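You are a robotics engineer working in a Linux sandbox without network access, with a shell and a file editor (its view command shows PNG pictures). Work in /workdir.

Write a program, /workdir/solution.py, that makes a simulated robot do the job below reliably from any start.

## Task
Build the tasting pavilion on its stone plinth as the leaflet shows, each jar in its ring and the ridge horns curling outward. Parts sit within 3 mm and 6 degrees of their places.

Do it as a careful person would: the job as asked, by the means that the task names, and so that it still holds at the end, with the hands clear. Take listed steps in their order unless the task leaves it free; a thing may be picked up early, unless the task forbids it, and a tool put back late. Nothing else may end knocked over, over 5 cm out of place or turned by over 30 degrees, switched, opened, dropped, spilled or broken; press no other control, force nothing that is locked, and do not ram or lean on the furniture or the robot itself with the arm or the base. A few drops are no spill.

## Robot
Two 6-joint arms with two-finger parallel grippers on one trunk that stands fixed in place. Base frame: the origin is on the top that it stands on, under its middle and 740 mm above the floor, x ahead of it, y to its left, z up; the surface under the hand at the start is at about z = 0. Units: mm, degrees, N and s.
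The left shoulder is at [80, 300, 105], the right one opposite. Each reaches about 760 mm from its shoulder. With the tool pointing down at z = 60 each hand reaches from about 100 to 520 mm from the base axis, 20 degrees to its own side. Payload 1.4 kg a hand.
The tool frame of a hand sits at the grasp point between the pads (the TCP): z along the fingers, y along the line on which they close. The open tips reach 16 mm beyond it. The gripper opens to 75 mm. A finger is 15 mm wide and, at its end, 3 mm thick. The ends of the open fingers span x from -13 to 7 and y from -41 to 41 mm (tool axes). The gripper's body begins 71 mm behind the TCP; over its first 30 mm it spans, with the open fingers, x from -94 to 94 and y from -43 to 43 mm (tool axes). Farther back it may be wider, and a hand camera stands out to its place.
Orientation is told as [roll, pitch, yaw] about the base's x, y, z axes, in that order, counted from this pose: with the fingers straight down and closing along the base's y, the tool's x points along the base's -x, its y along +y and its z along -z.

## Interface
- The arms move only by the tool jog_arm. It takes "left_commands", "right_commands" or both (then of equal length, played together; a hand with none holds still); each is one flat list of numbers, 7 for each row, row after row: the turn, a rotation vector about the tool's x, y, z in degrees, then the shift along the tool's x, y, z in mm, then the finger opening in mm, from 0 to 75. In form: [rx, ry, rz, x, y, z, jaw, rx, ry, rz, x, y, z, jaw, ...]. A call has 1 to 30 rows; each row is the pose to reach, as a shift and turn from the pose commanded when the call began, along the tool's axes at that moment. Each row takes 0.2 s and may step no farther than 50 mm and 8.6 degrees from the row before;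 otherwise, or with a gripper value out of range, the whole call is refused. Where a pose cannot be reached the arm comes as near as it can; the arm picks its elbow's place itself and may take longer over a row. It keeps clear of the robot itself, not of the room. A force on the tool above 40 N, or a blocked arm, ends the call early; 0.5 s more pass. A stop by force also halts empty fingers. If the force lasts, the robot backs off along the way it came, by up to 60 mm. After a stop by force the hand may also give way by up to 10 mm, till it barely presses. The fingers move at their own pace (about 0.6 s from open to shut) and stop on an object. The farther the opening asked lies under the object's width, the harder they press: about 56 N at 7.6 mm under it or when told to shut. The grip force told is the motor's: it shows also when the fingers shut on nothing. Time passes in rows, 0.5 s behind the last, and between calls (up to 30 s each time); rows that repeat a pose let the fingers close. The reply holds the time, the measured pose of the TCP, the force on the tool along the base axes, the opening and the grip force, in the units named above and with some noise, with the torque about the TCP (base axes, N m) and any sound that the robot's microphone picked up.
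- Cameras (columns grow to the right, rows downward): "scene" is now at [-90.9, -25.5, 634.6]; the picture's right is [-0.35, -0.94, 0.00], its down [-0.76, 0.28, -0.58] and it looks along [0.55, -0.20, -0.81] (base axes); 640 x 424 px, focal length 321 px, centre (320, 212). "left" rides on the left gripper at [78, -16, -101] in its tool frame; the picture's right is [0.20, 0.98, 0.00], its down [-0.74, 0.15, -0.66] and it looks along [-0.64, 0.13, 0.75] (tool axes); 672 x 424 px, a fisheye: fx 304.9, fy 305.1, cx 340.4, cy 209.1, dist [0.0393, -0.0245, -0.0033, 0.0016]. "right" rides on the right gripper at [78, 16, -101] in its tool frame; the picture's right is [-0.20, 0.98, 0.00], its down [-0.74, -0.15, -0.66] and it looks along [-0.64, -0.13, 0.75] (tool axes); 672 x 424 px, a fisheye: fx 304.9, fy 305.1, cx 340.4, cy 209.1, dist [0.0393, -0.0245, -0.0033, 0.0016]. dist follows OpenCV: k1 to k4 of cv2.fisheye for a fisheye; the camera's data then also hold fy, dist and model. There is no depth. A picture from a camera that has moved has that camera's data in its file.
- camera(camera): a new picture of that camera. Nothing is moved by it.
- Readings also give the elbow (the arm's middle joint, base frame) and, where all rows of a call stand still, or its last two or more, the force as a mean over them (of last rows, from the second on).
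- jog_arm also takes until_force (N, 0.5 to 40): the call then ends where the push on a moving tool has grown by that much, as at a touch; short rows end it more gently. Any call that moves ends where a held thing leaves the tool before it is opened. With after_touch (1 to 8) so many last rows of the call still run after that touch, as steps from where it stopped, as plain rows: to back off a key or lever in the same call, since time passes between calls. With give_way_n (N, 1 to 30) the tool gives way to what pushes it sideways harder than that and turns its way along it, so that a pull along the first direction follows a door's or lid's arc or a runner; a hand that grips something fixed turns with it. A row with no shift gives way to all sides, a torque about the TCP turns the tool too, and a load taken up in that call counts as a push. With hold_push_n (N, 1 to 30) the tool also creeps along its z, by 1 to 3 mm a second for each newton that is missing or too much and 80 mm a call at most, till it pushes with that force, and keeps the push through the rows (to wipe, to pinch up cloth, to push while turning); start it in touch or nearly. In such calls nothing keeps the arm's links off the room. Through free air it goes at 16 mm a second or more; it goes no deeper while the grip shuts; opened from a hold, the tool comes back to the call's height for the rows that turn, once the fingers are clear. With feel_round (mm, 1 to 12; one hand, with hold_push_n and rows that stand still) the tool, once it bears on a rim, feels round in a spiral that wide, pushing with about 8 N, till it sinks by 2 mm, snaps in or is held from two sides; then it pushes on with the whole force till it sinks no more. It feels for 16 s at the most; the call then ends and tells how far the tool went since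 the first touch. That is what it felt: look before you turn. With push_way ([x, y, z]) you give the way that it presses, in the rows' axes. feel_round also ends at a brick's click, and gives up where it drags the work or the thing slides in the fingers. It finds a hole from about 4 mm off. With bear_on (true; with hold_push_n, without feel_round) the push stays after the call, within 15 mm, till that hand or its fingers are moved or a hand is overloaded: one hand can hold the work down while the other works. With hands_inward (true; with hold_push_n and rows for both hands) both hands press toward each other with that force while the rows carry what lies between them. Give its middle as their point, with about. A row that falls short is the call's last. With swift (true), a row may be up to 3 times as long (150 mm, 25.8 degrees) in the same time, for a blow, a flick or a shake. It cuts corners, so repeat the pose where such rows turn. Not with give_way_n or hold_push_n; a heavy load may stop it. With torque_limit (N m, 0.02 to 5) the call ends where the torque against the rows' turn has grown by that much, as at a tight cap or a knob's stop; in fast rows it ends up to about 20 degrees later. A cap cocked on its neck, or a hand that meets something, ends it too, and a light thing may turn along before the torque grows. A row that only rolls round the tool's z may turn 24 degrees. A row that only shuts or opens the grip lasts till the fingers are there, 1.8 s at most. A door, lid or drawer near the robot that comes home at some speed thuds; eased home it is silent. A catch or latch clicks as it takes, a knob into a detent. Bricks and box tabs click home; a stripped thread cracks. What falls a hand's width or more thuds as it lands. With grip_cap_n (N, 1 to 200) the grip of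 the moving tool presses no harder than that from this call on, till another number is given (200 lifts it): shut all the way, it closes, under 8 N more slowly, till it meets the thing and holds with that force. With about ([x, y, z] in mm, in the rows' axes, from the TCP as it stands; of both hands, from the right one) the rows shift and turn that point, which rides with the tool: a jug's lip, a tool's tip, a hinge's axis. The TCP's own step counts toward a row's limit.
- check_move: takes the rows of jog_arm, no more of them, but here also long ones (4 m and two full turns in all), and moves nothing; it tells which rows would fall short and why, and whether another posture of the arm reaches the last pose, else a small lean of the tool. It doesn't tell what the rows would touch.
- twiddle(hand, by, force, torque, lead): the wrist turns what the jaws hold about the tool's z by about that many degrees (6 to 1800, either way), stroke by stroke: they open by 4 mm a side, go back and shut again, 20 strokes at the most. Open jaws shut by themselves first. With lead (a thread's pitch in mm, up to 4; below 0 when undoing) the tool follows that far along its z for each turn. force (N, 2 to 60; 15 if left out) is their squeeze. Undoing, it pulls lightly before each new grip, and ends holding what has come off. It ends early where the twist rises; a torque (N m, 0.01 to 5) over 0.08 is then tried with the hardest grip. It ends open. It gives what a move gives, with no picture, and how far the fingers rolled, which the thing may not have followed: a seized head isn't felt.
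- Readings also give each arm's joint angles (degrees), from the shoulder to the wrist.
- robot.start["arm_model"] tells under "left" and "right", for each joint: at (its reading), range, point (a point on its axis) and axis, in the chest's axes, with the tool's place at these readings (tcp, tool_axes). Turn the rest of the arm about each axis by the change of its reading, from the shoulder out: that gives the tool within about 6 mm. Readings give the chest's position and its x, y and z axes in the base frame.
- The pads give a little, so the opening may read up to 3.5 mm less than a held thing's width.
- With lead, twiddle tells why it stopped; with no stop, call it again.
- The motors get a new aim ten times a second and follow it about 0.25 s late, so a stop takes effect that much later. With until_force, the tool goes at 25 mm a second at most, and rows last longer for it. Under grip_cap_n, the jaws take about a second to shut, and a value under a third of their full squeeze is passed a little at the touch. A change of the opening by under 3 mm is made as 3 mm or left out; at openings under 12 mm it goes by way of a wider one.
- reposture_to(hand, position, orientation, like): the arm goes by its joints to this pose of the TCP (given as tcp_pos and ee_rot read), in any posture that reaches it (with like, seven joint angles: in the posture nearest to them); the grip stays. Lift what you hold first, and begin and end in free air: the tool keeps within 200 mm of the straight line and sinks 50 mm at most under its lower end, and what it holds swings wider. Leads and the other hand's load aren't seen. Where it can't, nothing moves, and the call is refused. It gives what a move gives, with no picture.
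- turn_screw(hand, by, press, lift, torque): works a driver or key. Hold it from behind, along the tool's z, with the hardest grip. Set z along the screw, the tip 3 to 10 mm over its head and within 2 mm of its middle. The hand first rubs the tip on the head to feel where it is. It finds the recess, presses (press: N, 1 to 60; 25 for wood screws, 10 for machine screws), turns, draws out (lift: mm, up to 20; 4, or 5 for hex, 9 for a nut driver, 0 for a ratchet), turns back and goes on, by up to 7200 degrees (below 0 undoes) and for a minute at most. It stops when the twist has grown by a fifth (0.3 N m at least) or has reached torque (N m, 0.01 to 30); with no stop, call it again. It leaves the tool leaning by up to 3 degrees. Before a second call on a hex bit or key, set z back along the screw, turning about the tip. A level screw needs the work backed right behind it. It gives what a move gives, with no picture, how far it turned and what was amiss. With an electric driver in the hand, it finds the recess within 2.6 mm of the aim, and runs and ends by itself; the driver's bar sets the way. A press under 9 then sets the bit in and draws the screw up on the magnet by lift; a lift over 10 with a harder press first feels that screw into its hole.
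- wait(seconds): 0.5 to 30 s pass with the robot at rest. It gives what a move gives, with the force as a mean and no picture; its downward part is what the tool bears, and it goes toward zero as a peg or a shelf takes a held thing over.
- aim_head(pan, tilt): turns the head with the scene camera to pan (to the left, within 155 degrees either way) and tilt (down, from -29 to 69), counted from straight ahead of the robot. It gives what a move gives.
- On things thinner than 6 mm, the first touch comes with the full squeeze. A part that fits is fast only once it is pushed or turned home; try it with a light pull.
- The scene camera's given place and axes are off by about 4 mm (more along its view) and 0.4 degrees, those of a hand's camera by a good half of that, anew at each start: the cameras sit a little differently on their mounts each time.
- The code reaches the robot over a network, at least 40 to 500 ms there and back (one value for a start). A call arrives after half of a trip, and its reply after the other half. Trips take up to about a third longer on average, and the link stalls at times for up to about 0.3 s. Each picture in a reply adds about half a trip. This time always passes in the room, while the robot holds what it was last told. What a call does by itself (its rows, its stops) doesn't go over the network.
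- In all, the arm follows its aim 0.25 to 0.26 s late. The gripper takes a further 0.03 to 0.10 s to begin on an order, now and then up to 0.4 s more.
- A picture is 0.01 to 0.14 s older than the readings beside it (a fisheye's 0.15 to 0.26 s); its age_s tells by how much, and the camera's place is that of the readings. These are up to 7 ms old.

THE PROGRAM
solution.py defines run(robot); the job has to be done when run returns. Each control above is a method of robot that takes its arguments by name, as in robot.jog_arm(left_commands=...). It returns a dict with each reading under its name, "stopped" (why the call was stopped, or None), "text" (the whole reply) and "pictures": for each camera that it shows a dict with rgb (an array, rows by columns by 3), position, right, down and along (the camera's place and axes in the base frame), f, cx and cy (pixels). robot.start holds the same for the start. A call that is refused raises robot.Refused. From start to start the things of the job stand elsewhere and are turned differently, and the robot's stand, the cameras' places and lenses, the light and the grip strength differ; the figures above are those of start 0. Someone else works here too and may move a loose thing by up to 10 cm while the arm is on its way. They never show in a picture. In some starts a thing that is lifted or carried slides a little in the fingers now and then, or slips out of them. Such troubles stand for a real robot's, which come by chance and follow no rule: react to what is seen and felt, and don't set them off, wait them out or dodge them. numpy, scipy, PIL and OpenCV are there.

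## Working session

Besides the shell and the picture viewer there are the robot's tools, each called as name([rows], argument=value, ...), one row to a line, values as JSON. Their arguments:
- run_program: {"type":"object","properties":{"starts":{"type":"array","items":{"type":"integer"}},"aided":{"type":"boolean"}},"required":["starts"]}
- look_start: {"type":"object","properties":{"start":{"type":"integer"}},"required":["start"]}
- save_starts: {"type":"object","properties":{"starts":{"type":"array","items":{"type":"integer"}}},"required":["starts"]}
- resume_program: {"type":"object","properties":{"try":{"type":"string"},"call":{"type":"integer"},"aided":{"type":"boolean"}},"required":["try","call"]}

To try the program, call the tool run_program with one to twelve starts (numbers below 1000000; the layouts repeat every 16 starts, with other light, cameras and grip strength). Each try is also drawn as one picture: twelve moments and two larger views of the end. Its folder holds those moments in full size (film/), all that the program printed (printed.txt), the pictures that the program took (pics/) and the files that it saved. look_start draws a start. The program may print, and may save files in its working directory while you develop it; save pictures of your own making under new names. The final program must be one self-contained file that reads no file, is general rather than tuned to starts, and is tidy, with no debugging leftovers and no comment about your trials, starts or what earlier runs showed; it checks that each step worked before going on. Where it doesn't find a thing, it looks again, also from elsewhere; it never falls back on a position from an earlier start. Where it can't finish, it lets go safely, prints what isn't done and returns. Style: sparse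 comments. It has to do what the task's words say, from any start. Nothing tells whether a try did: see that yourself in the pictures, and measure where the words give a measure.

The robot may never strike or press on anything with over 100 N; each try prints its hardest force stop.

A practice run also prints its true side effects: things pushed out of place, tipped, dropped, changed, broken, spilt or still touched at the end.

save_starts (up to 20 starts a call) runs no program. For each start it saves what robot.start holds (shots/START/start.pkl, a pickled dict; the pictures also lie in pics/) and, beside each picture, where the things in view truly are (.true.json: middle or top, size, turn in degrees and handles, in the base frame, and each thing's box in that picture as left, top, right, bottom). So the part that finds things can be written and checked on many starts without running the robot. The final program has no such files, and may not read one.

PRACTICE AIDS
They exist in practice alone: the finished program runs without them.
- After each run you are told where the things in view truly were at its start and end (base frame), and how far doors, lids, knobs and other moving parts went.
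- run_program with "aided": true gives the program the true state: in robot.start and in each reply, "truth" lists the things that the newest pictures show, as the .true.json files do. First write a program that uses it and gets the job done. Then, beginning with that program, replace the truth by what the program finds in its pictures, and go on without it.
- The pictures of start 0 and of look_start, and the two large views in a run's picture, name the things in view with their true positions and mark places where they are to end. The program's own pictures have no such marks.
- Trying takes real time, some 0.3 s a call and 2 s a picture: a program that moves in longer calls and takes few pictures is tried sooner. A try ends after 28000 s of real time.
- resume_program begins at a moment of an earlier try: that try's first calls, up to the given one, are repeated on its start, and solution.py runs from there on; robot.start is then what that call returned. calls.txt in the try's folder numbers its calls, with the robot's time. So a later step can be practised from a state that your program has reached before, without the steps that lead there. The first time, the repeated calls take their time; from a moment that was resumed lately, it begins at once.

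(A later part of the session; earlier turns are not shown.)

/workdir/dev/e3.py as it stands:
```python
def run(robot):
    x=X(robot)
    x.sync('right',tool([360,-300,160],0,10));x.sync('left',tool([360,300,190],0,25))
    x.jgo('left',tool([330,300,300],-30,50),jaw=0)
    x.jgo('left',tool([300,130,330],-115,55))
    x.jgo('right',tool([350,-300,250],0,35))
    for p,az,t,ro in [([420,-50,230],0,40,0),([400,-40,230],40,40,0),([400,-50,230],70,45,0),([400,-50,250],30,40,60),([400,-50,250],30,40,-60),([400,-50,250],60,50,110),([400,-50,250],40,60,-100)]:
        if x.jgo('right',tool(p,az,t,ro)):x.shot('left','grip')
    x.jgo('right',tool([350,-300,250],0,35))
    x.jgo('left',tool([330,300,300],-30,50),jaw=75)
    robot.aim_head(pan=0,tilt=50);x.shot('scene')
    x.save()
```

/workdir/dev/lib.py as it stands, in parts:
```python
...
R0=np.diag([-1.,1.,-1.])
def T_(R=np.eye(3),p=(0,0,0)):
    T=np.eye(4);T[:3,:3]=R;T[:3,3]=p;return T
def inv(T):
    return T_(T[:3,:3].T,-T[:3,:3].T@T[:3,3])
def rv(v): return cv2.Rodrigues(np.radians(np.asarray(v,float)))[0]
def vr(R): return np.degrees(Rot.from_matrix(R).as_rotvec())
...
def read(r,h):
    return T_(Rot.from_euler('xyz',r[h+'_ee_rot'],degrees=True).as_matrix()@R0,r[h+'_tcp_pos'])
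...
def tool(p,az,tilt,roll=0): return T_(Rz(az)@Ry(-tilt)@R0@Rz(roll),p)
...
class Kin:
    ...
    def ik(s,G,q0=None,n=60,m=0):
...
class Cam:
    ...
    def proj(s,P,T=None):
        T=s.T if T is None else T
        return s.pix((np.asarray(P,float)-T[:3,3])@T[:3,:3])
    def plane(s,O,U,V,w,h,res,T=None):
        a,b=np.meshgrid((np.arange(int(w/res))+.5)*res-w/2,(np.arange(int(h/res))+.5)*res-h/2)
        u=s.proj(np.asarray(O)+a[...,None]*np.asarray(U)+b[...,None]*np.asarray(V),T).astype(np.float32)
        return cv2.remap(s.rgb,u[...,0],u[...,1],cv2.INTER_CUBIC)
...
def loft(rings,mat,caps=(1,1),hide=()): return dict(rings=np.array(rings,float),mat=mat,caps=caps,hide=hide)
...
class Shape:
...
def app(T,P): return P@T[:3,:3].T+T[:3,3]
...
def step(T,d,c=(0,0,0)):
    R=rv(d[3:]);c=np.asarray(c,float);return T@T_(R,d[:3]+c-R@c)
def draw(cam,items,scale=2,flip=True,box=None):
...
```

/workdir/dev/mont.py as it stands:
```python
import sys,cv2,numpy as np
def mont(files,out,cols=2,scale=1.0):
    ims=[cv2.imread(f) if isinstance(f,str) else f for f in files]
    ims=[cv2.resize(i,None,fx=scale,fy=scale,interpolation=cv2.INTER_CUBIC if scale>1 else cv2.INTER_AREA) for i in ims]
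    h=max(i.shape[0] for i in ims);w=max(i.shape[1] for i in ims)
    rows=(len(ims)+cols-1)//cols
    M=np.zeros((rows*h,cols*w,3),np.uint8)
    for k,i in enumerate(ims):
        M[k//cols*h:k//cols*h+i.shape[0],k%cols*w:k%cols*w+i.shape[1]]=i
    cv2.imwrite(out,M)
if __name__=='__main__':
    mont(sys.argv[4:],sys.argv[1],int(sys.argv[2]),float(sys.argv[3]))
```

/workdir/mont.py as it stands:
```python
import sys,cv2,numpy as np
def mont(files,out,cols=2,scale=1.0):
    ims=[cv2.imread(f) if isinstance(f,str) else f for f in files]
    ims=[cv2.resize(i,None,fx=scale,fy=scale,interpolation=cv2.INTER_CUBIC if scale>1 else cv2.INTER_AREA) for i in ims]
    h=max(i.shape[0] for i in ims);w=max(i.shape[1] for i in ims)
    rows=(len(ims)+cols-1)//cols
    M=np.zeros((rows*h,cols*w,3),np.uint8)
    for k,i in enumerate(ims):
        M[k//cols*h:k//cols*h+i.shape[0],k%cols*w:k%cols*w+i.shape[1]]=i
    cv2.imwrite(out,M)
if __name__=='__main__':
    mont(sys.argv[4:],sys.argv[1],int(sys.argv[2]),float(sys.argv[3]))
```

run_program(starts=[0])

```text
start 0: the program ran to its end; ended at 40 s after 22 calls; force stops 0; side effects: none; picture: runs/004_start0/film.png
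truly, at the start (base frame, mm): teak post middle [294.0, 128.0, 79.0], turned -90.0 degrees; teak post middle [295.0, 68.0, 79.0], turned -90.0 degrees; teak post middle [295.0, 8.0, 79.0], turned -90.0 degrees; teak post middle [295.0, -52.0, 79.0], turned -90.0 degrees; jam tasting jar middle [503.0, -306.0, 32.0], turned 1.0 degrees; choco tasting jar middle [581.0, -364.0, 32.0], turned -53.0 degrees; long beam middle [403.0, 8.0, 6.0], turned -90.0 degrees; long beam middle [149.0, 156.0, 6.0], turned 92.0 degrees; short beam middle [479.0, 34.0, 6.0], turned 86.0 degrees; short beam middle [400.0, -119.0, 6.0], turned 5.0 degrees; wide roof middle [297.0, -621.0, 31.0], turned 168.0 degrees; steep roof middle [562.0, -542.0, 37.0], turned 64.0 degrees; ridge horn middle [245.0, -13.0, 27.0], turned -90.0 degrees; ridge horn middle [245.0, -68.0, 27.0], turned -90.0 degrees; tasting sign middle [242.0, 98.0, 35.0], turned -90.0 degrees; stone plinth middle [307.0, -300.0, 21.0], turned -90.0 degrees
truly, at the end (base frame, mm): teak post middle [294.0, 128.0, 79.0], turned -90.0 degrees; teak post middle [295.0, 68.0, 79.0], turned -90.0 degrees; teak post middle [295.0, 8.0, 79.0], turned -90.0 degrees; teak post middle [295.0, -52.0, 79.0], turned -90.0 degrees; jam tasting jar middle [503.0, -306.0, 32.0], turned 1.0 degrees; choco tasting jar middle [581.0, -364.0, 32.0], turned -53.0 degrees; long beam middle [403.0, 8.0, 6.0], turned -90.0 degrees; long beam middle [149.0, 156.0, 6.0], turned 92.0 degrees; short beam middle [479.0, 34.0, 6.0], turned 86.0 degrees; short beam middle [400.0, -119.0, 6.0], turned 5.0 degrees; wide roof middle [297.0, -621.0, 31.0], turned 168.0 degrees; steep roof middle [562.0, -542.0, 37.0], turned 64.0 degrees; ridge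 horn middle [245.0, -13.0, 27.0], turned -90.0 degrees; ridge horn middle [245.0, -68.0, 27.0], turned -90.0 degrees; tasting sign middle [242.0, 98.0, 35.0], turned -90.0 degrees; stone plinth middle [307.0, -300.0, 21.0], turned -90.0 degrees
sync right t 1.0 cmd [ 360. -300.  160.] err [-0.4  1.   2.1] [ 0.1 -0.1 -0.1] F [1.7, -0.7, 2.3] q [0.1, 6.9, 0.0, 88.0, 75.1, 90.0, 0.2] w 75.1 None
sync left t 2.3 cmd [360. 300. 190.] err [ 0.1 -1.   0.2] [-0.5 -0.1 -0.1] F [2.1, -0.3, 2.3] q [-0.1, -5.9, 0.0, 96.2, 64.6, 89.6, 0.1] w 75.1 None
unreachable [300. 130. 330.]
```

```bash
cd /workdir/dev; ls ../runs; python3 - <<'E'
from ba import *
import glob
L=pickle.load(open(sorted(glob.glob('../runs/*/log.pkl'))[-1],'rb'))
br=lambda im:(255*(im/255.)**.6).astype(np.uint8)
mont([br(e['pic']['rgb'][::-1,::-1,::-1][:,:420]) for e in L[:-1]]+[L[-1]['pic']['rgb'][:,220:,::-1]],'../v/a.png',4,1.15)
E
```

```text
002_start0
003_start0
004_start0
```

View /workdir/v/a.png

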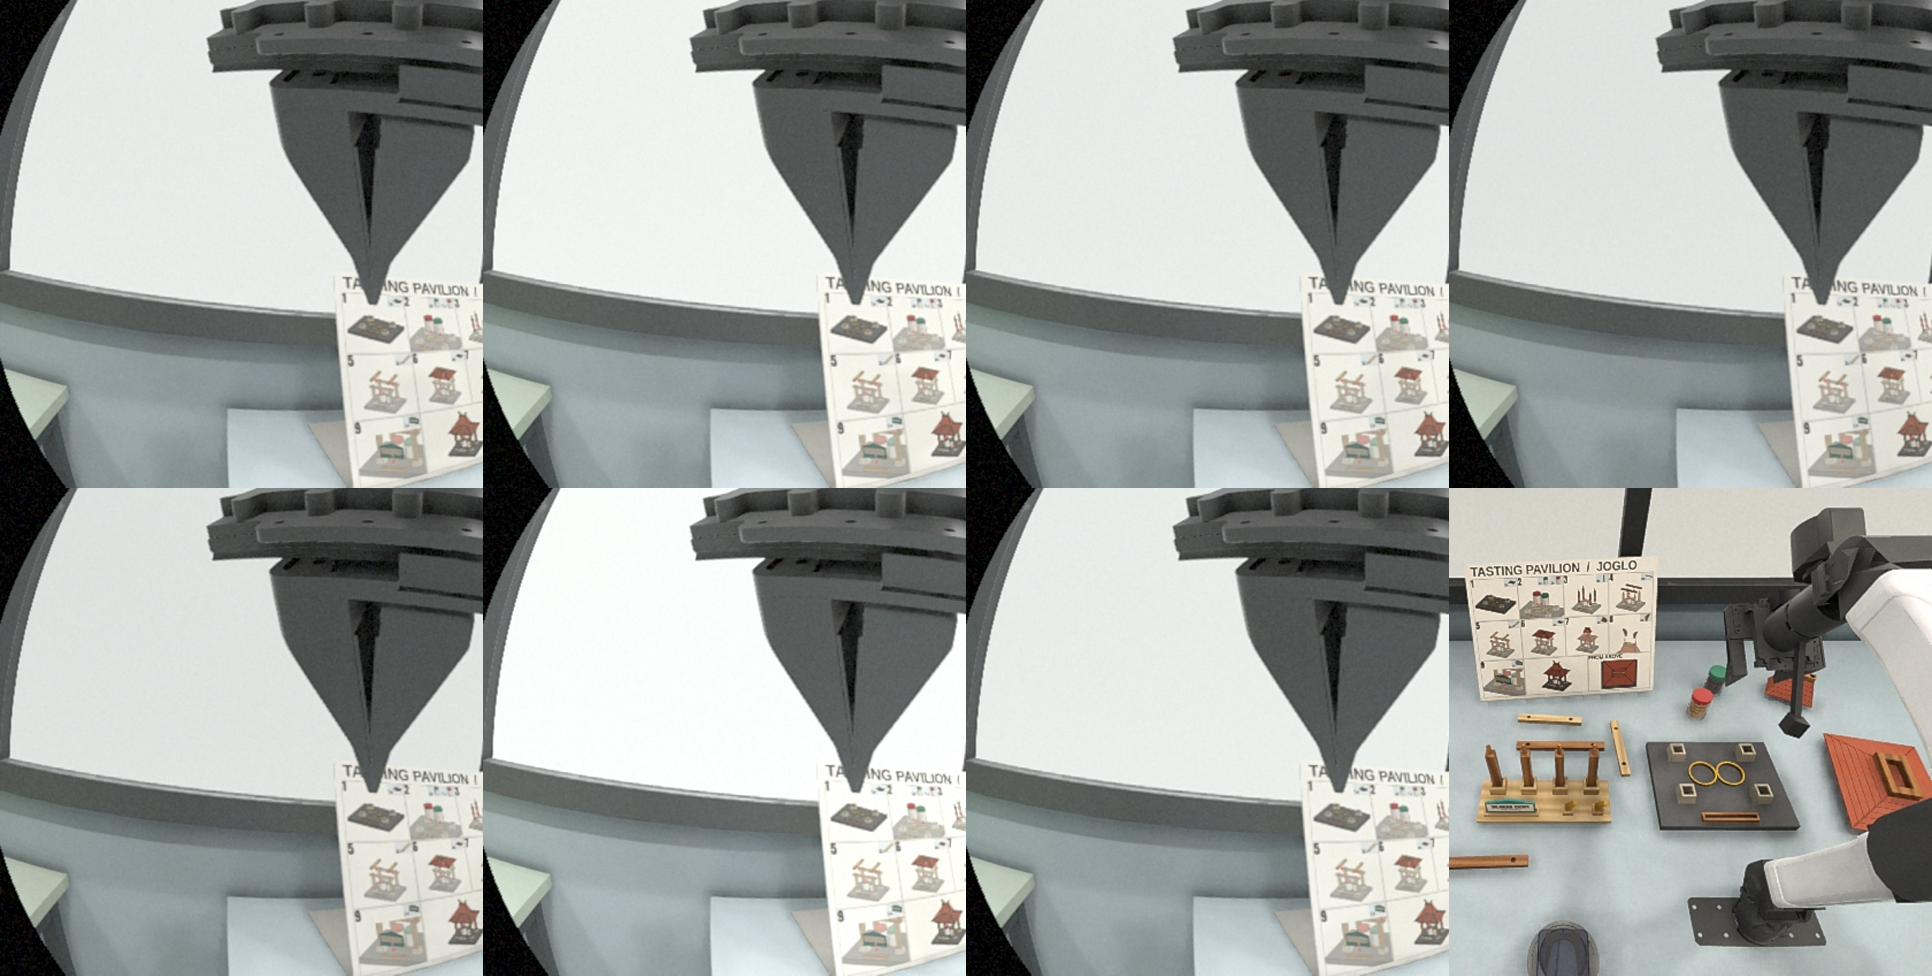

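```bash
cd /workdir/dev; python3 - <<'E'
from lib import *
import pickle
S=pickle.load(open('../shots/0/start.pkl','rb'));k=Kin(S['arm_model']['left'])
for p,a,t in (([270,130,290],-110,60),([250,120,290],-110,60),([250,120,280],-105,55)):print(k.ik(tool(p,a,t),m=2))
E
sed -i 's/tool(\[300,130,330\],-115,55)/tool([250,120,290],-105,60)/; s/\[4\(.\)0,-\(.\)0,2\(.\)0\]/[3\15,-\20,2\30]/g; s/\[3\(.\)5,-/[35\1,-/g' e3.py; grep -n "for p" e3.py; cat lib.py ex.py e3.py > ../solution.py
```

```text
(array([  12.42094003,   12.12765083,   41.88379788,   86.        ,
         30.80402064, -104.66654698]), np.float64(256.9190570488916))
(array([ 15.77132511,   3.33344289,  64.88717893,  86.        ,
        30.25846349, -98.29384167]), np.float64(160.74161804591625))
(array([ 18.42092903,  -3.8166157 ,  78.37336643,  86.        ,
        35.14770935, -84.01553308]), np.float64(72.75478765505314))
7:    for p,az,t,ro in [([352,-50,230],0,40,0),([350,-40,230],40,40,0),([350,-50,230],70,45,0),([350,-50,250],30,40,60),([350,-50,250],30,40,-60),([350,-50,250],60,50,110),([350,-50,250],40,60,-100)]:
```

run_program(starts=[0])

```text
start 0: the program ran to its end; ended at 40 s after 22 calls; force stops 0; side effects: none; picture: runs/005_start0/film.png
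truly, at the start (base frame, mm): teak post middle [294.0, 128.0, 79.0], turned -90.0 degrees; teak post middle [295.0, 68.0, 79.0], turned -90.0 degrees; teak post middle [295.0, 8.0, 79.0], turned -90.0 degrees; teak post middle [295.0, -52.0, 79.0], turned -90.0 degrees; jam tasting jar middle [503.0, -306.0, 32.0], turned 1.0 degrees; choco tasting jar middle [581.0, -364.0, 32.0], turned -53.0 degrees; long beam middle [403.0, 8.0, 6.0], turned -90.0 degrees; long beam middle [149.0, 156.0, 6.0], turned 92.0 degrees; short beam middle [479.0, 34.0, 6.0], turned 86.0 degrees; short beam middle [400.0, -119.0, 6.0], turned 5.0 degrees; wide roof middle [297.0, -621.0, 31.0], turned 168.0 degrees; steep roof middle [562.0, -542.0, 37.0], turned 64.0 degrees; ridge horn middle [245.0, -13.0, 27.0], turned -90.0 degrees; ridge horn middle [245.0, -68.0, 27.0], turned -90.0 degrees; tasting sign middle [242.0, 98.0, 35.0], turned -90.0 degrees; stone plinth middle [307.0, -300.0, 21.0], turned -90.0 degrees
truly, at the end (base frame, mm): teak post middle [294.0, 128.0, 79.0], turned -90.0 degrees; teak post middle [295.0, 68.0, 79.0], turned -90.0 degrees; teak post middle [295.0, 8.0, 79.0], turned -90.0 degrees; teak post middle [295.0, -52.0, 79.0], turned -90.0 degrees; jam tasting jar middle [503.0, -306.0, 32.0], turned 1.0 degrees; choco tasting jar middle [581.0, -364.0, 32.0], turned -53.0 degrees; long beam middle [403.0, 8.0, 6.0], turned -90.0 degrees; long beam middle [149.0, 156.0, 6.0], turned 92.0 degrees; short beam middle [479.0, 34.0, 6.0], turned 86.0 degrees; short beam middle [400.0, -119.0, 6.0], turned 5.0 degrees; wide roof middle [297.0, -621.0, 31.0], turned 168.0 degrees; steep roof middle [562.0, -542.0, 37.0], turned 64.0 degrees; ridge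 horn middle [245.0, -13.0, 27.0], turned -90.0 degrees; ridge horn middle [245.0, -68.0, 27.0], turned -90.0 degrees; tasting sign middle [242.0, 98.0, 35.0], turned -90.0 degrees; stone plinth middle [307.0, -300.0, 21.0], turned -90.0 degrees
sync right t 1.0 cmd [ 360. -300.  160.] err [-0.4  1.   2.1] [ 0.1 -0.1 -0.1] F [1.7, -0.7, 2.3] q [0.1, 6.9, 0.0, 88.0, 75.1, 90.0, 0.2] w 75.1 None
sync left t 2.3 cmd [360. 300. 190.] err [ 0.1 -1.   0.2] [-0.5 -0.1 -0.1] F [2.1, -0.3, 2.3] q [-0.1, -5.9, 0.0, 96.2, 64.6, 89.6, 0.1] w 75.1 None
unreachable [250. 120. 290.]
```

```bash
cd /workdir/dev; python3 - <<'E'
from ba import *
import glob
L=pickle.load(open(sorted(glob.glob('../runs/*/log.pkl'))[-1],'rb'))
br=lambda im:(255*(im/255.)**.6).astype(np.uint8)
mont([br(e['pic']['rgb'][::-1,::-1,::-1][:,:380]) for e in L[:-1]],'../v/a.png',4,1.15)
E
```

```text
(no output)
```

View /workdir/v/a.png

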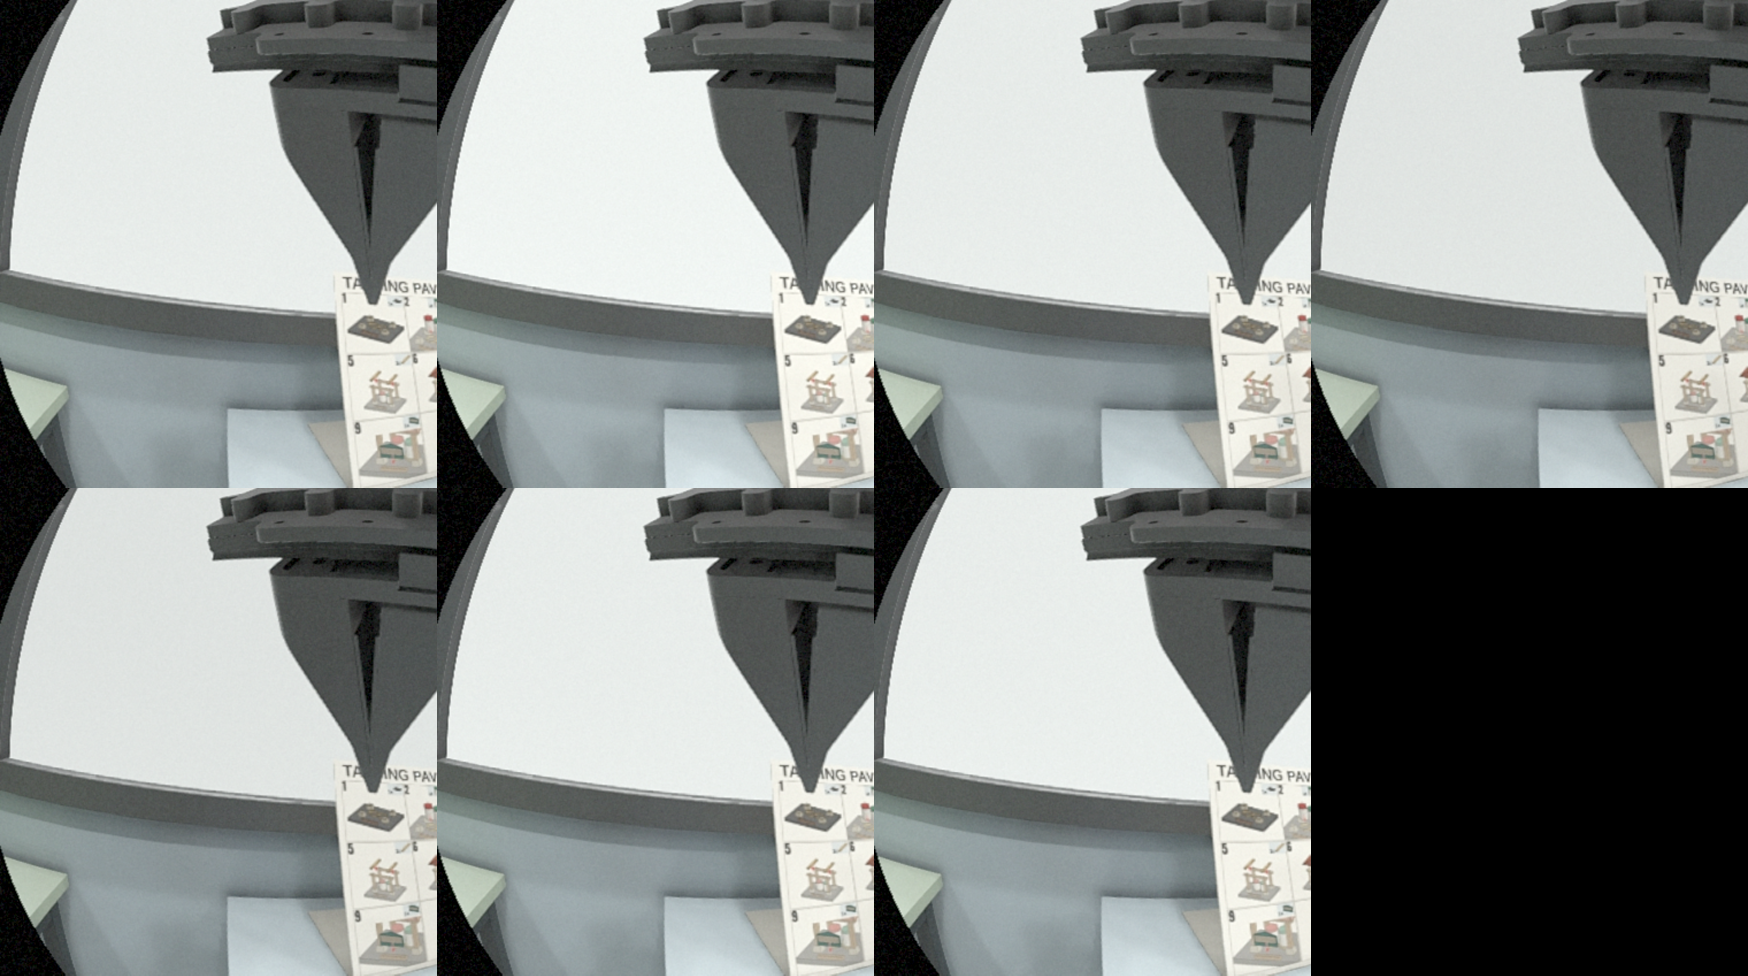

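```bash
cd /workdir/dev; cat > aik.py <<'E'
LIMITS=np.array([[-148,173],[-88,118],[2,175],[-88,88],[2,178],[-118,118]],float)
def turn(axis,a):
    a=np.radians(np.asarray(a,float));T=np.zeros(a.shape+(4,4));i,j=(axis+1)%3,(axis+2)%3
    T[...,axis,axis]=T[...,3,3]=1;T[...,i,i]=T[...,j,j]=np.cos(a);T[...,j,i]=np.sin(a);T[...,i,j]=-np.sin(a);return T
def shift(*p):return T_(p=p)
def links(side,q):
    q=np.asarray(q,float)
    a=shift(60,300*side,0)@turn(2,q[...,0]);b=a@shift(20,0,105)@turn(1,q[...,1]);c=b@shift(0,0,264)@turn(1,q[...,2]-90)
    d=c@shift(245,0,60)@turn(1,q[...,3]-90);e=d@shift(0,0,-74)@turn(0,90-q[...,4]);f=e@turn(2,-q[...,5])@T_(R0,(-44,0,-166.3))
    return a,b,c,d,e,f
def fk(side,q):return links(side,q)[5]
def ik(side,T):
    z=T[...,:3,2];W=T[...,:3,3]-44*T[...,:3,0]-166.3*z-[60,300*side,105]
    a=np.arctan2(W[...,1],W[...,0]);c,s=np.cos(a),np.sin(a)
    zr,zy=z[...,0]*c+z[...,1]*s,z[...,1]*c-z[...,0]*s
    pitch=np.arctan2(-zr,-z[...,2]);r=np.hypot(W[...,0],W[...,1])-20+74*np.sin(pitch);h=W[...,2]+74*np.cos(pitch)
    l2=np.hypot(245,60);k=(r*r+h*h-264**2-l2**2)/(2*264*l2);bend=np.arccos(np.clip(k,-1,1))
    q2=np.degrees(np.arctan2(r,h)-np.arctan2(l2*np.sin(bend),264+l2*np.cos(bend)));q3=np.degrees(bend+np.arctan2(60,245))
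    q=np.stack([np.degrees(a),q2,q3,180+np.degrees(pitch)-q2-q3,90-np.degrees(np.arcsin(np.clip(zy,-1,1))),0*a],-1)
    R=np.swapaxes((turn(2,q[...,0])@turn(1,np.degrees(pitch))@turn(0,90-q[...,4]))[...,:3,:3],-1,-2)@T[...,:3,:3]@R0
    q[...,5]=-np.degrees(np.arctan2(R[...,1,0],R[...,0,0]))
    lim=LIMITS.copy()
    if side>0:lim[0]=-lim[0,::-1]
    room=np.minimum(q-lim[:,0],lim[:,1]-q).min(-1)
    return q,np.where(abs(k)<1,np.minimum(room,np.degrees(bend)-12),-99)
E
cat kin.py cam.py shape.py aik.py > lib.py; python3 - <<'E'
from ba import *
S=pickle.load(open('../shots/0/start.pkl','rb'))
for h,sd in(('left',1),('right',-1)):
    k=Kin(S['arm_model'][h]);q=np.array([20,10,100,50,70,40.]);sg=np.array([-sd,1,1,1,-sd,-sd])
    qq=q*sg;qq[4]=90+(q[4]-90)*sg[4]
    print(k.fk(qq)[:3]-fk(sd,q)[:3],ik(sd,fk(sd,q)))
for p,a,t in (([250,90,290],-80,60),([260,100,280],-85,55),([240,80,280],-90,55),([200,90,280],-90,55)):print(p,ik(1,tool(p,a,t)))
E
```

```text
[[ 0.   -0.    0.    0.08]
 [ 0.   -0.   -0.   -0.01]
 [-0.    0.    0.    0.1 ]] (array([ 20.,  10., 100.,  50.,  70.,  40.]), array(38.))
[[ 0.   -0.    0.    0.04]
 [ 0.   -0.    0.    0.06]
 [-0.    0.    0.    0.11]] (array([ 20.,  10., 100.,  50.,  70.,  40.]), array(38.))
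[250, 90, 290] (array([-28.02, -23.91, 100.41,  56.64, 133.02,  32.6 ]), array(31.36))
[260, 100, 280] (array([-25.17, -17.13,  93.95,  67.5 , 135.09,  44.62]), array(20.5))
[240, 80, 280] (array([-31.2 , -17.33,  94.25,  66.59, 134.48,  43.44]), array(21.41))
[200, 90, 280] (array([-35.27, -25.67,  99.57,  66.59, 131.97,  39.04]), array(21.41))
```

```bash
cd /workdir/dev; sed -i 's/tool(\[250,120,290\],-105,60)/tool([240,80,280],-90,55)/; s/\[35[02],-\([45]\)0,2/[390,-\10,2/g' e3.py; python3 - <<'E'
from lib import *
for p,az,t,ro in [([390,-50,230],0,40,0),([390,-40,230],40,40,0),([390,-50,230],70,45,0),([390,-50,250],30,40,60),([390,-50,250],30,40,-60),([390,-50,250],60,50,110),([390,-50,250],40,60,-100)]:print(ik(-1,tool(p,az,t,ro))[1])
E
cat lib.py ex.py e3.py > ../solution.py
```

```text
22.374802603318358
34.13986612844971
32.492209349340456
33.33573751936524
31.839110165274676
35.99246539845589
20.44893270002639
```

run_program(starts=[0])

```text
start 0: the program ran to its end; ended at 44 s after 23 calls; force stops 0; side effects: none; picture: runs/006_start0/film.png
truly, at the start (base frame, mm): teak post middle [294.0, 128.0, 79.0], turned -90.0 degrees; teak post middle [295.0, 68.0, 79.0], turned -90.0 degrees; teak post middle [295.0, 8.0, 79.0], turned -90.0 degrees; teak post middle [295.0, -52.0, 79.0], turned -90.0 degrees; jam tasting jar middle [503.0, -306.0, 32.0], turned 1.0 degrees; choco tasting jar middle [581.0, -364.0, 32.0], turned -53.0 degrees; long beam middle [403.0, 8.0, 6.0], turned -90.0 degrees; long beam middle [149.0, 156.0, 6.0], turned 92.0 degrees; short beam middle [479.0, 34.0, 6.0], turned 86.0 degrees; short beam middle [400.0, -119.0, 6.0], turned 5.0 degrees; wide roof middle [297.0, -621.0, 31.0],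 turned 168.0 degrees; steep roof middle [562.0, -542.0, 37.0], turned 64.0 degrees; ridge horn middle [245.0, -13.0, 27.0], turned -90.0 degrees; ridge horn middle [245.0, -68.0, 27.0], turned -90.0 degrees; tasting sign middle [242.0, 98.0, 35.0], turned -90.0 degrees; stone plinth middle [307.0, -300.0, 21.0], turned -90.0 degrees
truly, at the end (base frame, mm): teak post middle [294.0, 128.0, 79.0], turned -90.0 degrees; teak post middle [295.0, 68.0, 79.0], turned -90.0 degrees; teak post middle [295.0, 8.0, 79.0], turned -90.0 degrees; teak post middle [295.0, -52.0, 79.0], turned -90.0 degrees; jam tasting jar middle [503.0, -306.0, 32.0], turned 1.0 degrees; choco tasting jar middle [581.0, -364.0, 32.0], turned -53.0 degrees; long beam middle [403.0, 8.0, 6.0], turned -90.0 degrees; long beam middle [149.0, 156.0, 6.0], turned 92.0 degrees; short beam middle [479.0, 34.0, 6.0], turned 86.0 degrees; short beam middle [400.0, -119.0, 6.0], turned 5.0 degrees; wide roof middle [297.0, -621.0, 31.0], turned 168.0 degrees; steep roof middle [562.0, -542.0, 37.0], turned 64.0 degrees; ridge horn middle [245.0, -13.0, 27.0], turned -90.0 degrees; ridge horn middle [245.0, -68.0, 27.0], turned -90.0 degrees; tasting sign middle [242.0, 98.0, 35.0], turned -90.0 degrees; stone plinth middle [307.0, -300.0, 21.0], turned -90.0 degrees
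sync right t 1.1 cmd [ 360. -300.  160.] err [-1.   1.5  0.9] [0.2 0.2 0.1] F [4.9, -0.7, 3.1] q [0.2, 7.0, 0.0, 88.1, 75.1, 89.8, 0.0] w 75.1 None
sync left t 2.3 cmd [360. 300. 190.] err [ 0.1 -1.1  0.1] [-0.5 -0.1 -0.1] F [3.4, -0.2, 1.6] q [0.0, -5.9, 0.0, 96.2, 64.6, 89.6, 0.1] w 75.1 None
```

```bash
cd /workdir/dev; python3 - <<'E'
from ba import *
import glob
L=pickle.load(open(sorted(glob.glob('../runs/*/log.pkl'))[-1],'rb'))
br=lambda im:(255*(im/255.)**.6).astype(np.uint8)
mont([br(e['pic']['rgb'][::-1,::-1,::-1][:330,20:340]) for e in L[:-1]],'../v/a.png',4,1.4)
E
```

```text
(no output)
```

View /workdir/v/a.png

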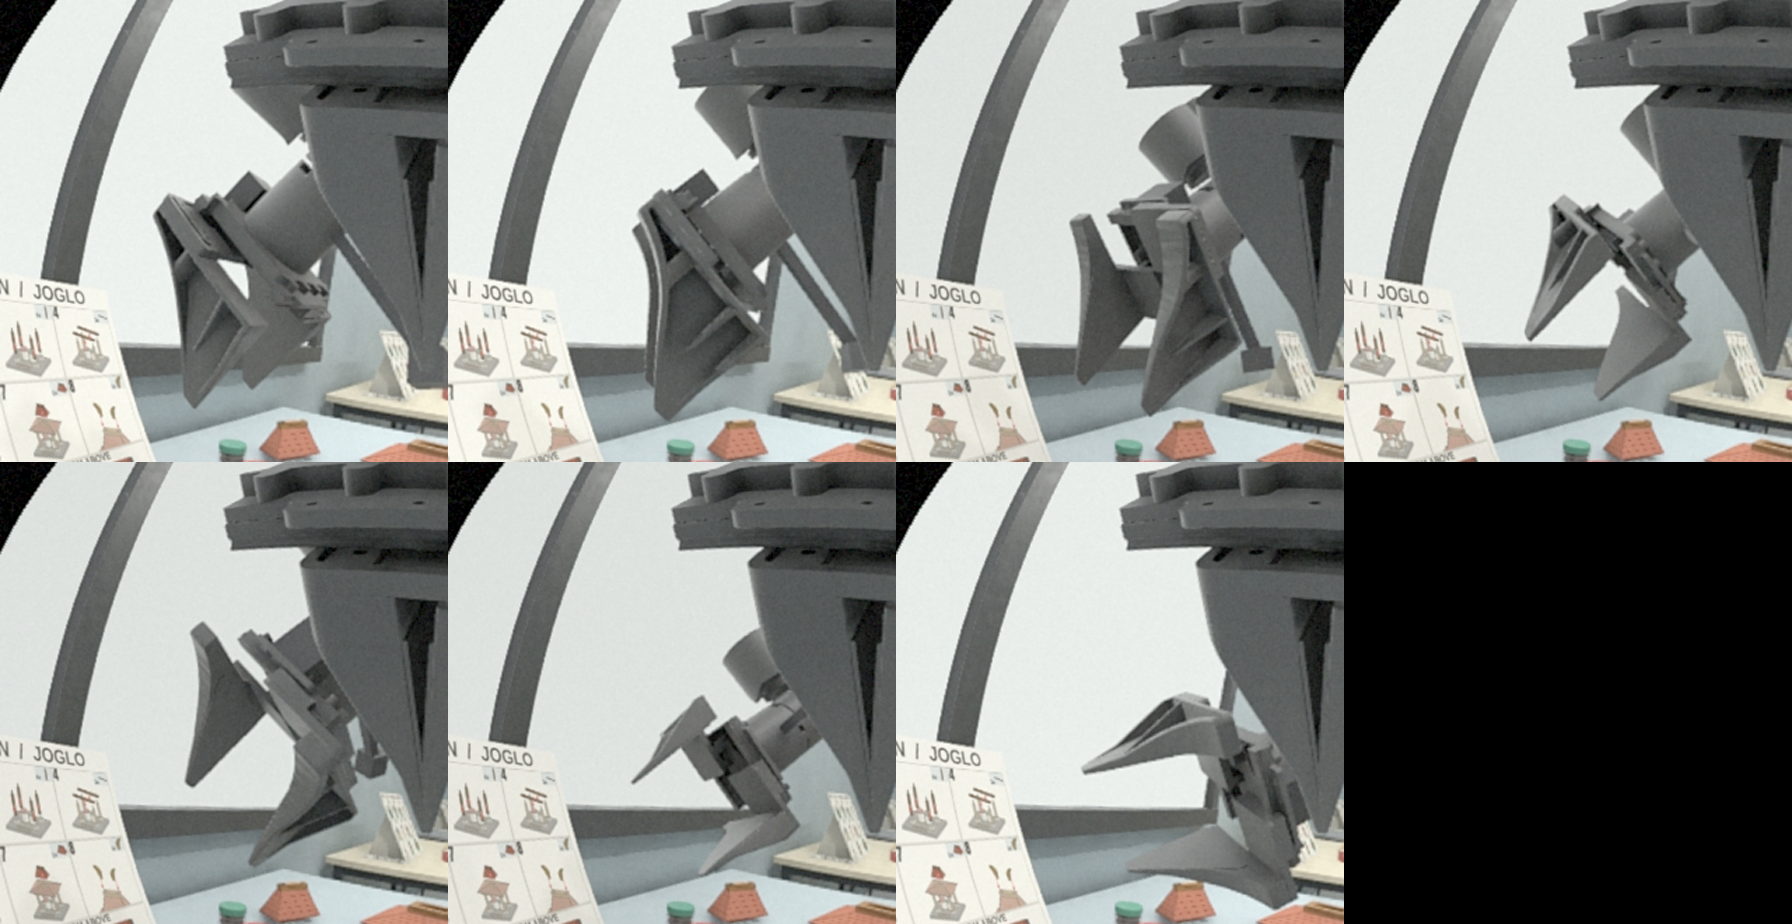

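```bash
cd /workdir/dev; cat > t3.py <<'E'
from ba import *
from scipy.optimize import least_squares
L=pickle.load(open('../runs/006_start0/log.pkl','rb'))
off=np.array([-0.03,-0.25,0.61,0.62,-0.75,-4.01])
tips=[((195,406),(248,387)),((665,418),(650,383)),((1151,414),(1086,384)),((1529,339),(1599,399)),((252,864),(190,785)),((633,782),(698,872)),((1128,872),(1084,772))]
cams=[Cam(e['pic']) for e in L[:7]];Ts=[fk(-1,ik(-1,read(e['last'],'right'))[0]+off) for e in L[:7]]
def px(k,p):return np.array([671-(20+(p[0]-448*(k%4))/1.4),423-(p[1]-462*(k//4))/1.4])
def res(x):
    r=[]
    for k in range(7):
        u=cams[k].proj(app(Ts[k],np.array([[x[6],39,16],[x[6],-39,16.]])),step(cams[k].T,x[:6]));m=np.array([px(k,p) for p in tips[k]])
        r.append(min(u-m,u-m[::-1],key=lambda e:(e**2).sum()))
    return np.r_[np.ravel(r),x*.05]
s=least_squares(res,np.zeros(7),loss='soft_l1');print(s.x,s.fun[:28].std())
def grid(k,O,U,V):
    c=cams[k];T=inv(Ts[k])@step(c.T,s.x[:6]);print(k,T[:3,3])
    im=c.plane(O,U,V,280,260,.33,T)[...,::-1];im=np.ascontiguousarray((255*(im/255.)**.5).astype(np.uint8));O=np.array(O)
    for v in range(-200,201,20):
        a=int((v-O@U+140)/.33);b=int((v-O@V+130)/.33)
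        im[:,a:a+1][::3]=(0,0,255);im[max(b,0):max(b+1,0)][:,::3]=(0,0,255)
        cv2.putText(im,str(v),(a,12),0,.45,(255,0,0));cv2.putText(im,str(v),(0,b),0,.45,(255,0,0))
    return im
mont([grid(1,[-20,0,-90],[1,0,0],[0,0,1]),grid(3,[-40,0,-90],[0,1,0],[0,0,1])],'../v/a.png',2,1)
pickle.dump((s.x,Ts),open('grip.pkl','wb'))
E
python3 t3.py
```

```text
[-0.21  5.36  2.25  1.41 -1.02  1.69  1.68] 1.6305012349271448
1 [-80.77 291.93 -19.24]
3 [244.84 184.62 -31.36]
```

View /workdir/v/a.png

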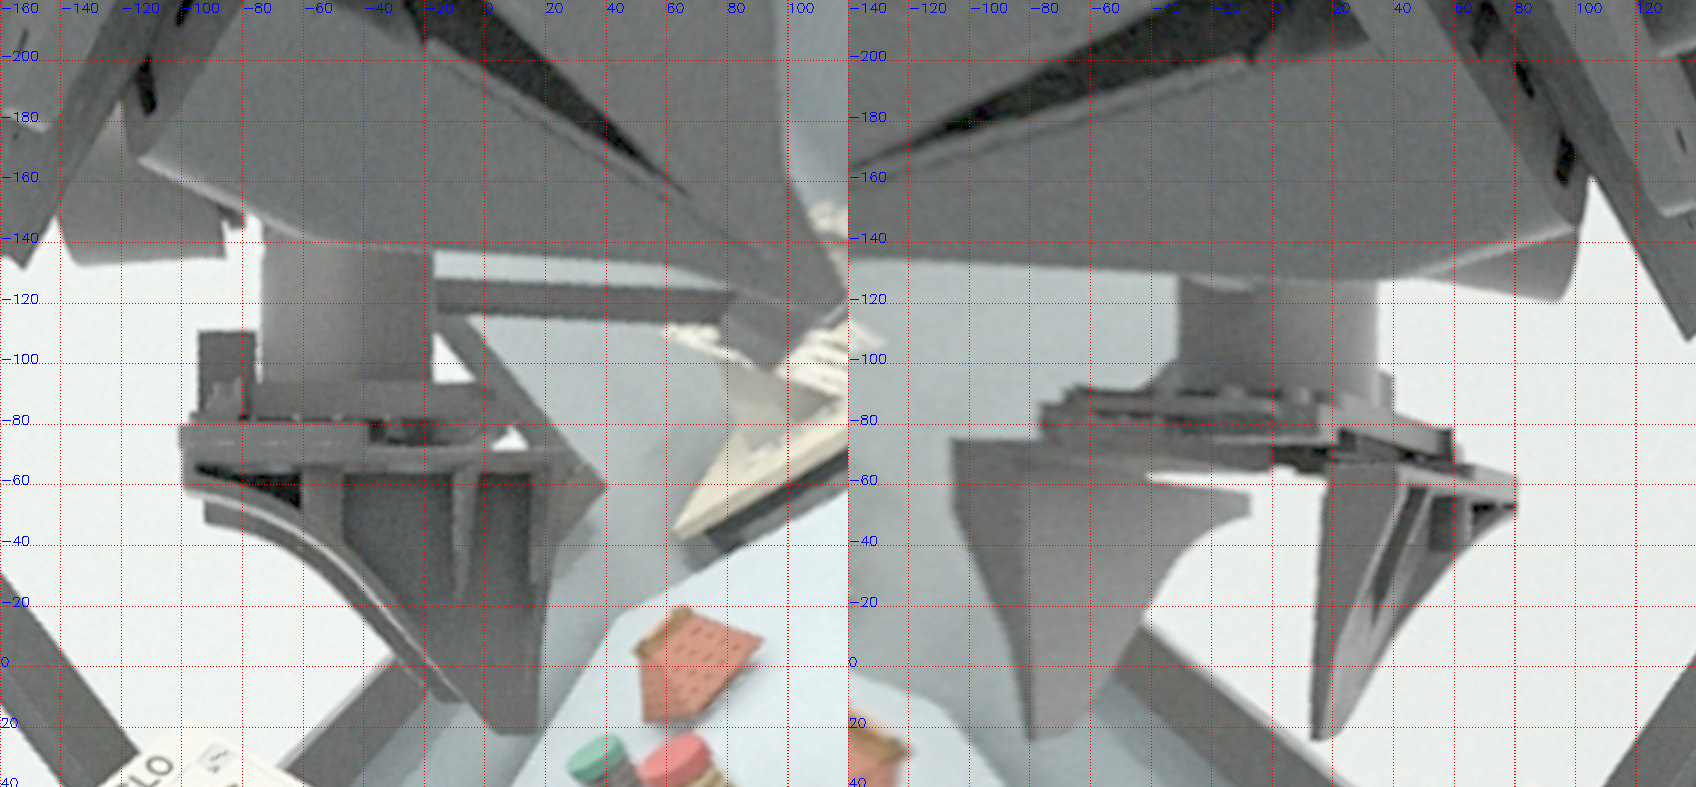

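```bash
cd /workdir/dev; cat > t4.py <<'E'
from ba import *
L=pickle.load(open('../runs/003_start0/log.pkl','rb'))
P=dict(f0=4,f1=4.5,f2=5,f3=6,f4=6,b0=-7,b1=-25,b2=-45,b3=-78,i0=0,i1=.5,i2=1.2,i3=2.5,i4=3,o0=2.5,o1=5.5,o2=13,o3=21,o4=22,z0=16,z1=0,z2=-24,z3=-48,z4=-62)
def finger(p):
    R=[]
    for k in(4,3,2,1,0):
        f,b,i,o,z=(p.get(c+str(k),-96) for c in 'fbioz');R.append([[b,i,z],[f,i,z],[f,o,z],[max(b,-25 if k else b)*0+b,i+(o-i)*(1 if k in(0,) else .5),z]])
    return [loft(R,'dark',(0,1),hide=(0,))]
def finger2(p):
    l=finger(p)[0];l['rings']=(l['rings']*[1,-1,1])[:,::-1];return [l]
cams=[];T1={};T2={}
for h,ids in(('right',range(0,7)),('left',range(7,14))):
  cams=[];T1={};T2={};P2=dict(P)
  for i in ids:
    c=Cam(L[i]['pic']);c.T=inv(read(L[i]['last'],h))@c.T;w=L[i]['last'][h+'_grip_width']
    if w<10:continue
    T1[len(cams)]=shift(0,w/2,0);T2[len(cams)]=shift(0,-w/2,0);cams.append(c)
  im=cv2.resize(cams[0].rgb[::-1,::-1,::-1],None,fx=2,fy=2)
  print(cams[0].T)
  o=[draw(cams[k],[(Shape(finger(P),2),inv(cams[k].T)@T1[k]),(Shape(finger2(P),2),inv(cams[k].T)@T2[k])],3,box=(90,40,560,290)) for k in(0,)]
  cv2.imwrite(f'../v/{h}.png',(255*(o[0]/255.)**.6).astype(np.uint8))
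mont(['../v/right.png','../v/left.png'],'../v/a.png',1,1)
E
python3 t4.py
```

```text
[[  -0.2    -0.74   -0.64   78.51]
 [   0.98   -0.15   -0.13   16.04]
 [  -0.     -0.66    0.75 -100.98]
 [   0.      0.      0.      1.  ]]
[[   0.2    -0.74   -0.64   77.37]
 [   0.98    0.15    0.13  -16.74]
 [   0.     -0.66    0.75 -100.4 ]
 [   0.      0.      0.      1.  ]]
```

View /workdir/v/a.png

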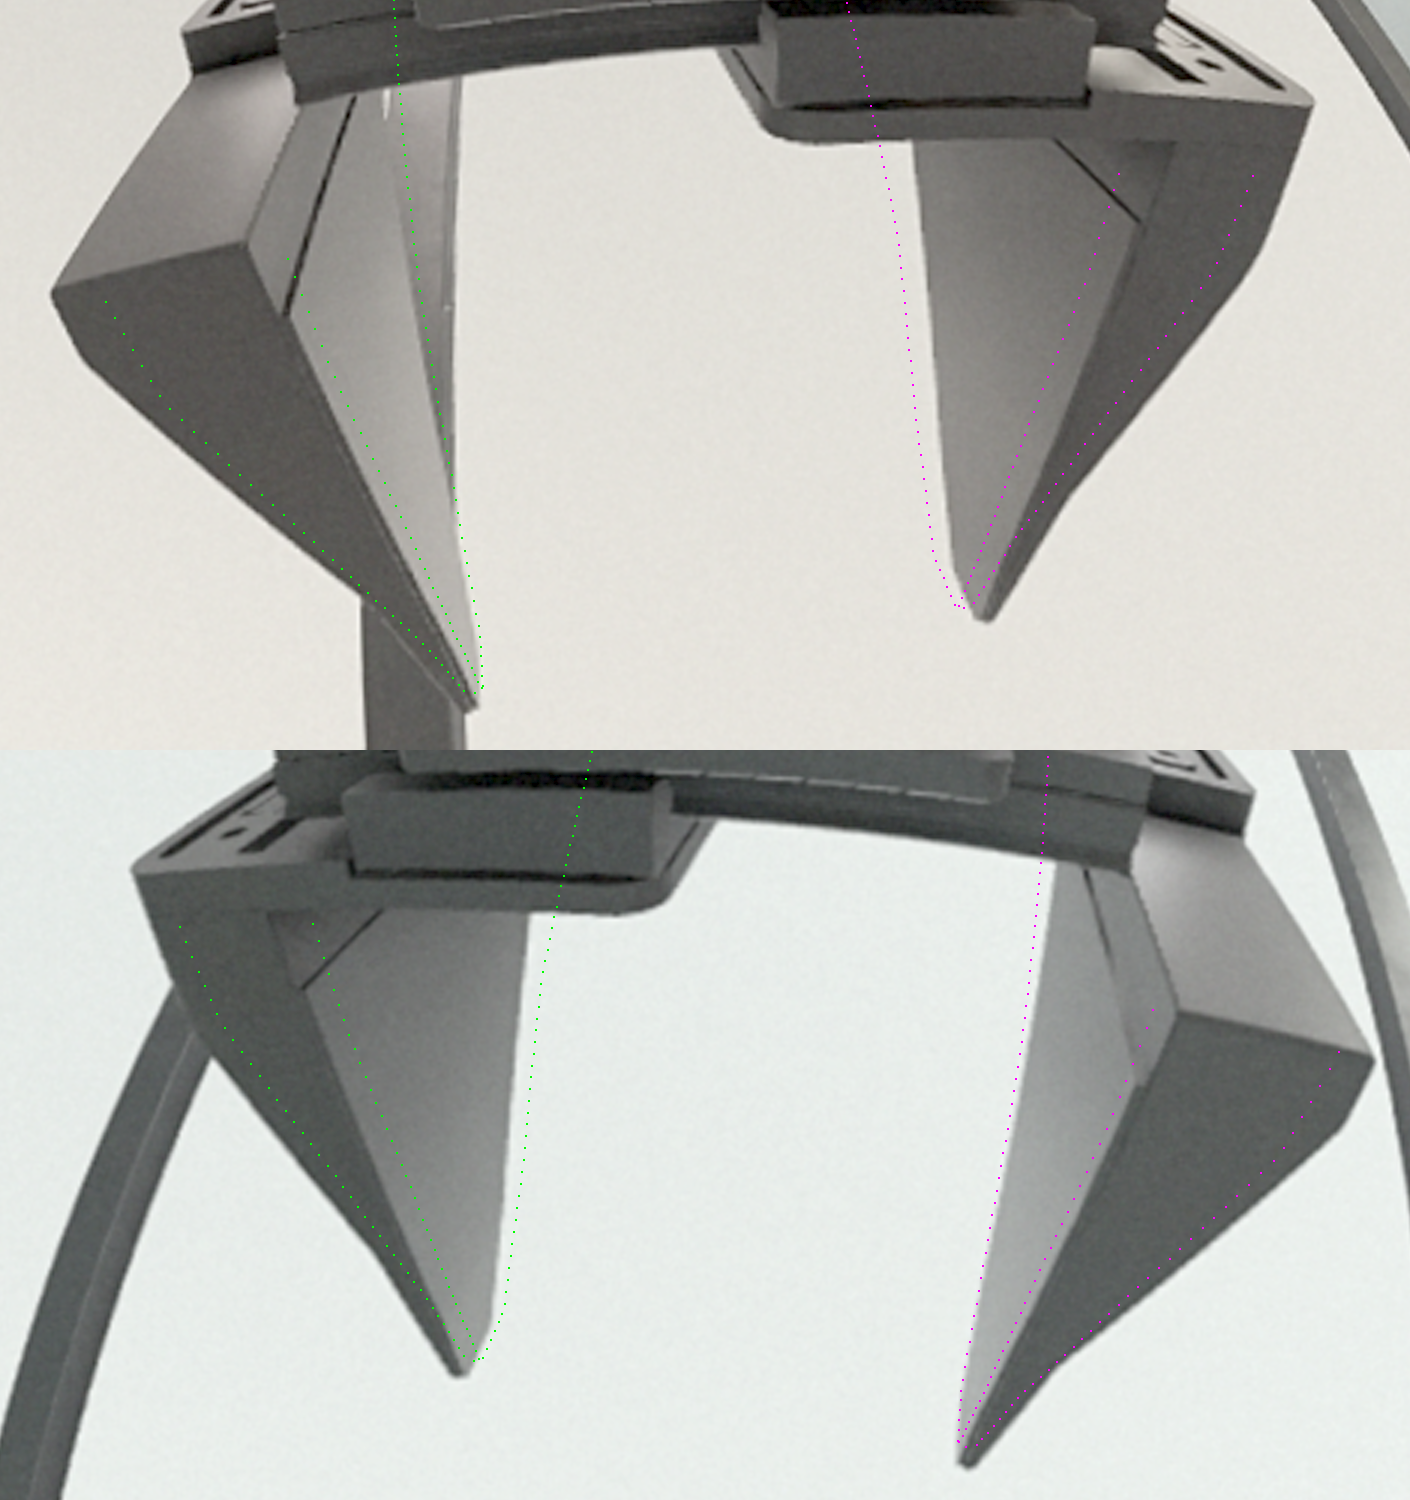

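```bash
cd /workdir/dev; cat > t4.py <<'E'
from ba import *
from scipy.optimize import least_squares
L=pickle.load(open('../runs/003_start0/log.pkl','rb'))
Ms={}
SS=[pickle.load(open(f'../shots/{s}/start.pkl','rb')) for s in range(16)]
for h in('right','left'):
    M=[inv(read(S,h))@Cam(S['pictures'][h]).T for S in SS]
    p=np.array([m[:3,3] for m in M]);r=np.array([vr(m[:3,:3]) for m in M]);print(h,p.mean(0),p.std(0),r.mean(0),r.std(0));Ms[h]=T_(rv(r.mean(0)),p.mean(0))
print(np.array([vr(L[i]['last'] and (inv(read(L[i]['last'],'right'))@Cam(L[i]['pic']).T)[:3,:3]) for i in range(19,49)]).mean(0))
c=Cam(L[0]['pic']);c.T=Ms['right']
px=lambda p:np.array([671-(90+(p[0]+.5)/3-.5),423-(40+(p[1]+.5)/3-.5)])
for n,a,b in(('tipin',(478,707),(977,620)),('tipout',(467,713),(990,622)),('kink',(365,600),(1072,492)),('sh',(85,360),(1257,262)),('step',(290,315),(1140,222)),('back',(472,660),(955,570))):
    s=least_squares(lambda x:np.r_[c.proj(x)-px(a),c.proj(x*[1,-1,1])-px(b)],[0,40,0.]);print(n,s.x-[0,37.5,0],s.fun)
E
python3 t4.py
```

```text
right [  78.38   16.04 -100.88] [0.16 0.17 0.19] [-29.5  -36.27  96.82] [0.05 0.09 0.06]
left [  77.13  -17.02 -100.42] [0.19 0.14 0.13] [-34.35 -27.99  74.7 ] [0.06 0.07 0.05]
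[-29.55 -36.32  96.79]
tipin [10.67 -0.41  9.8 ] [-0.02 -0.13  0.03  0.13]
tipout [11.92  1.05  8.98] [-0.03 -0.21  0.05  0.23]
kink [ 10.     7.85 -16.42] [-0.12 -0.75  0.14  0.84]
sh [  2.31  30.22 -50.02] [-1.63 -6.75  0.07  8.29]
step [ 12.28   2.29 -58.85] [-0.02 -0.1   0.    0.12]
back [ 0.11  0.64 12.23] [ 0.21  1.35 -0.27 -1.43]
```

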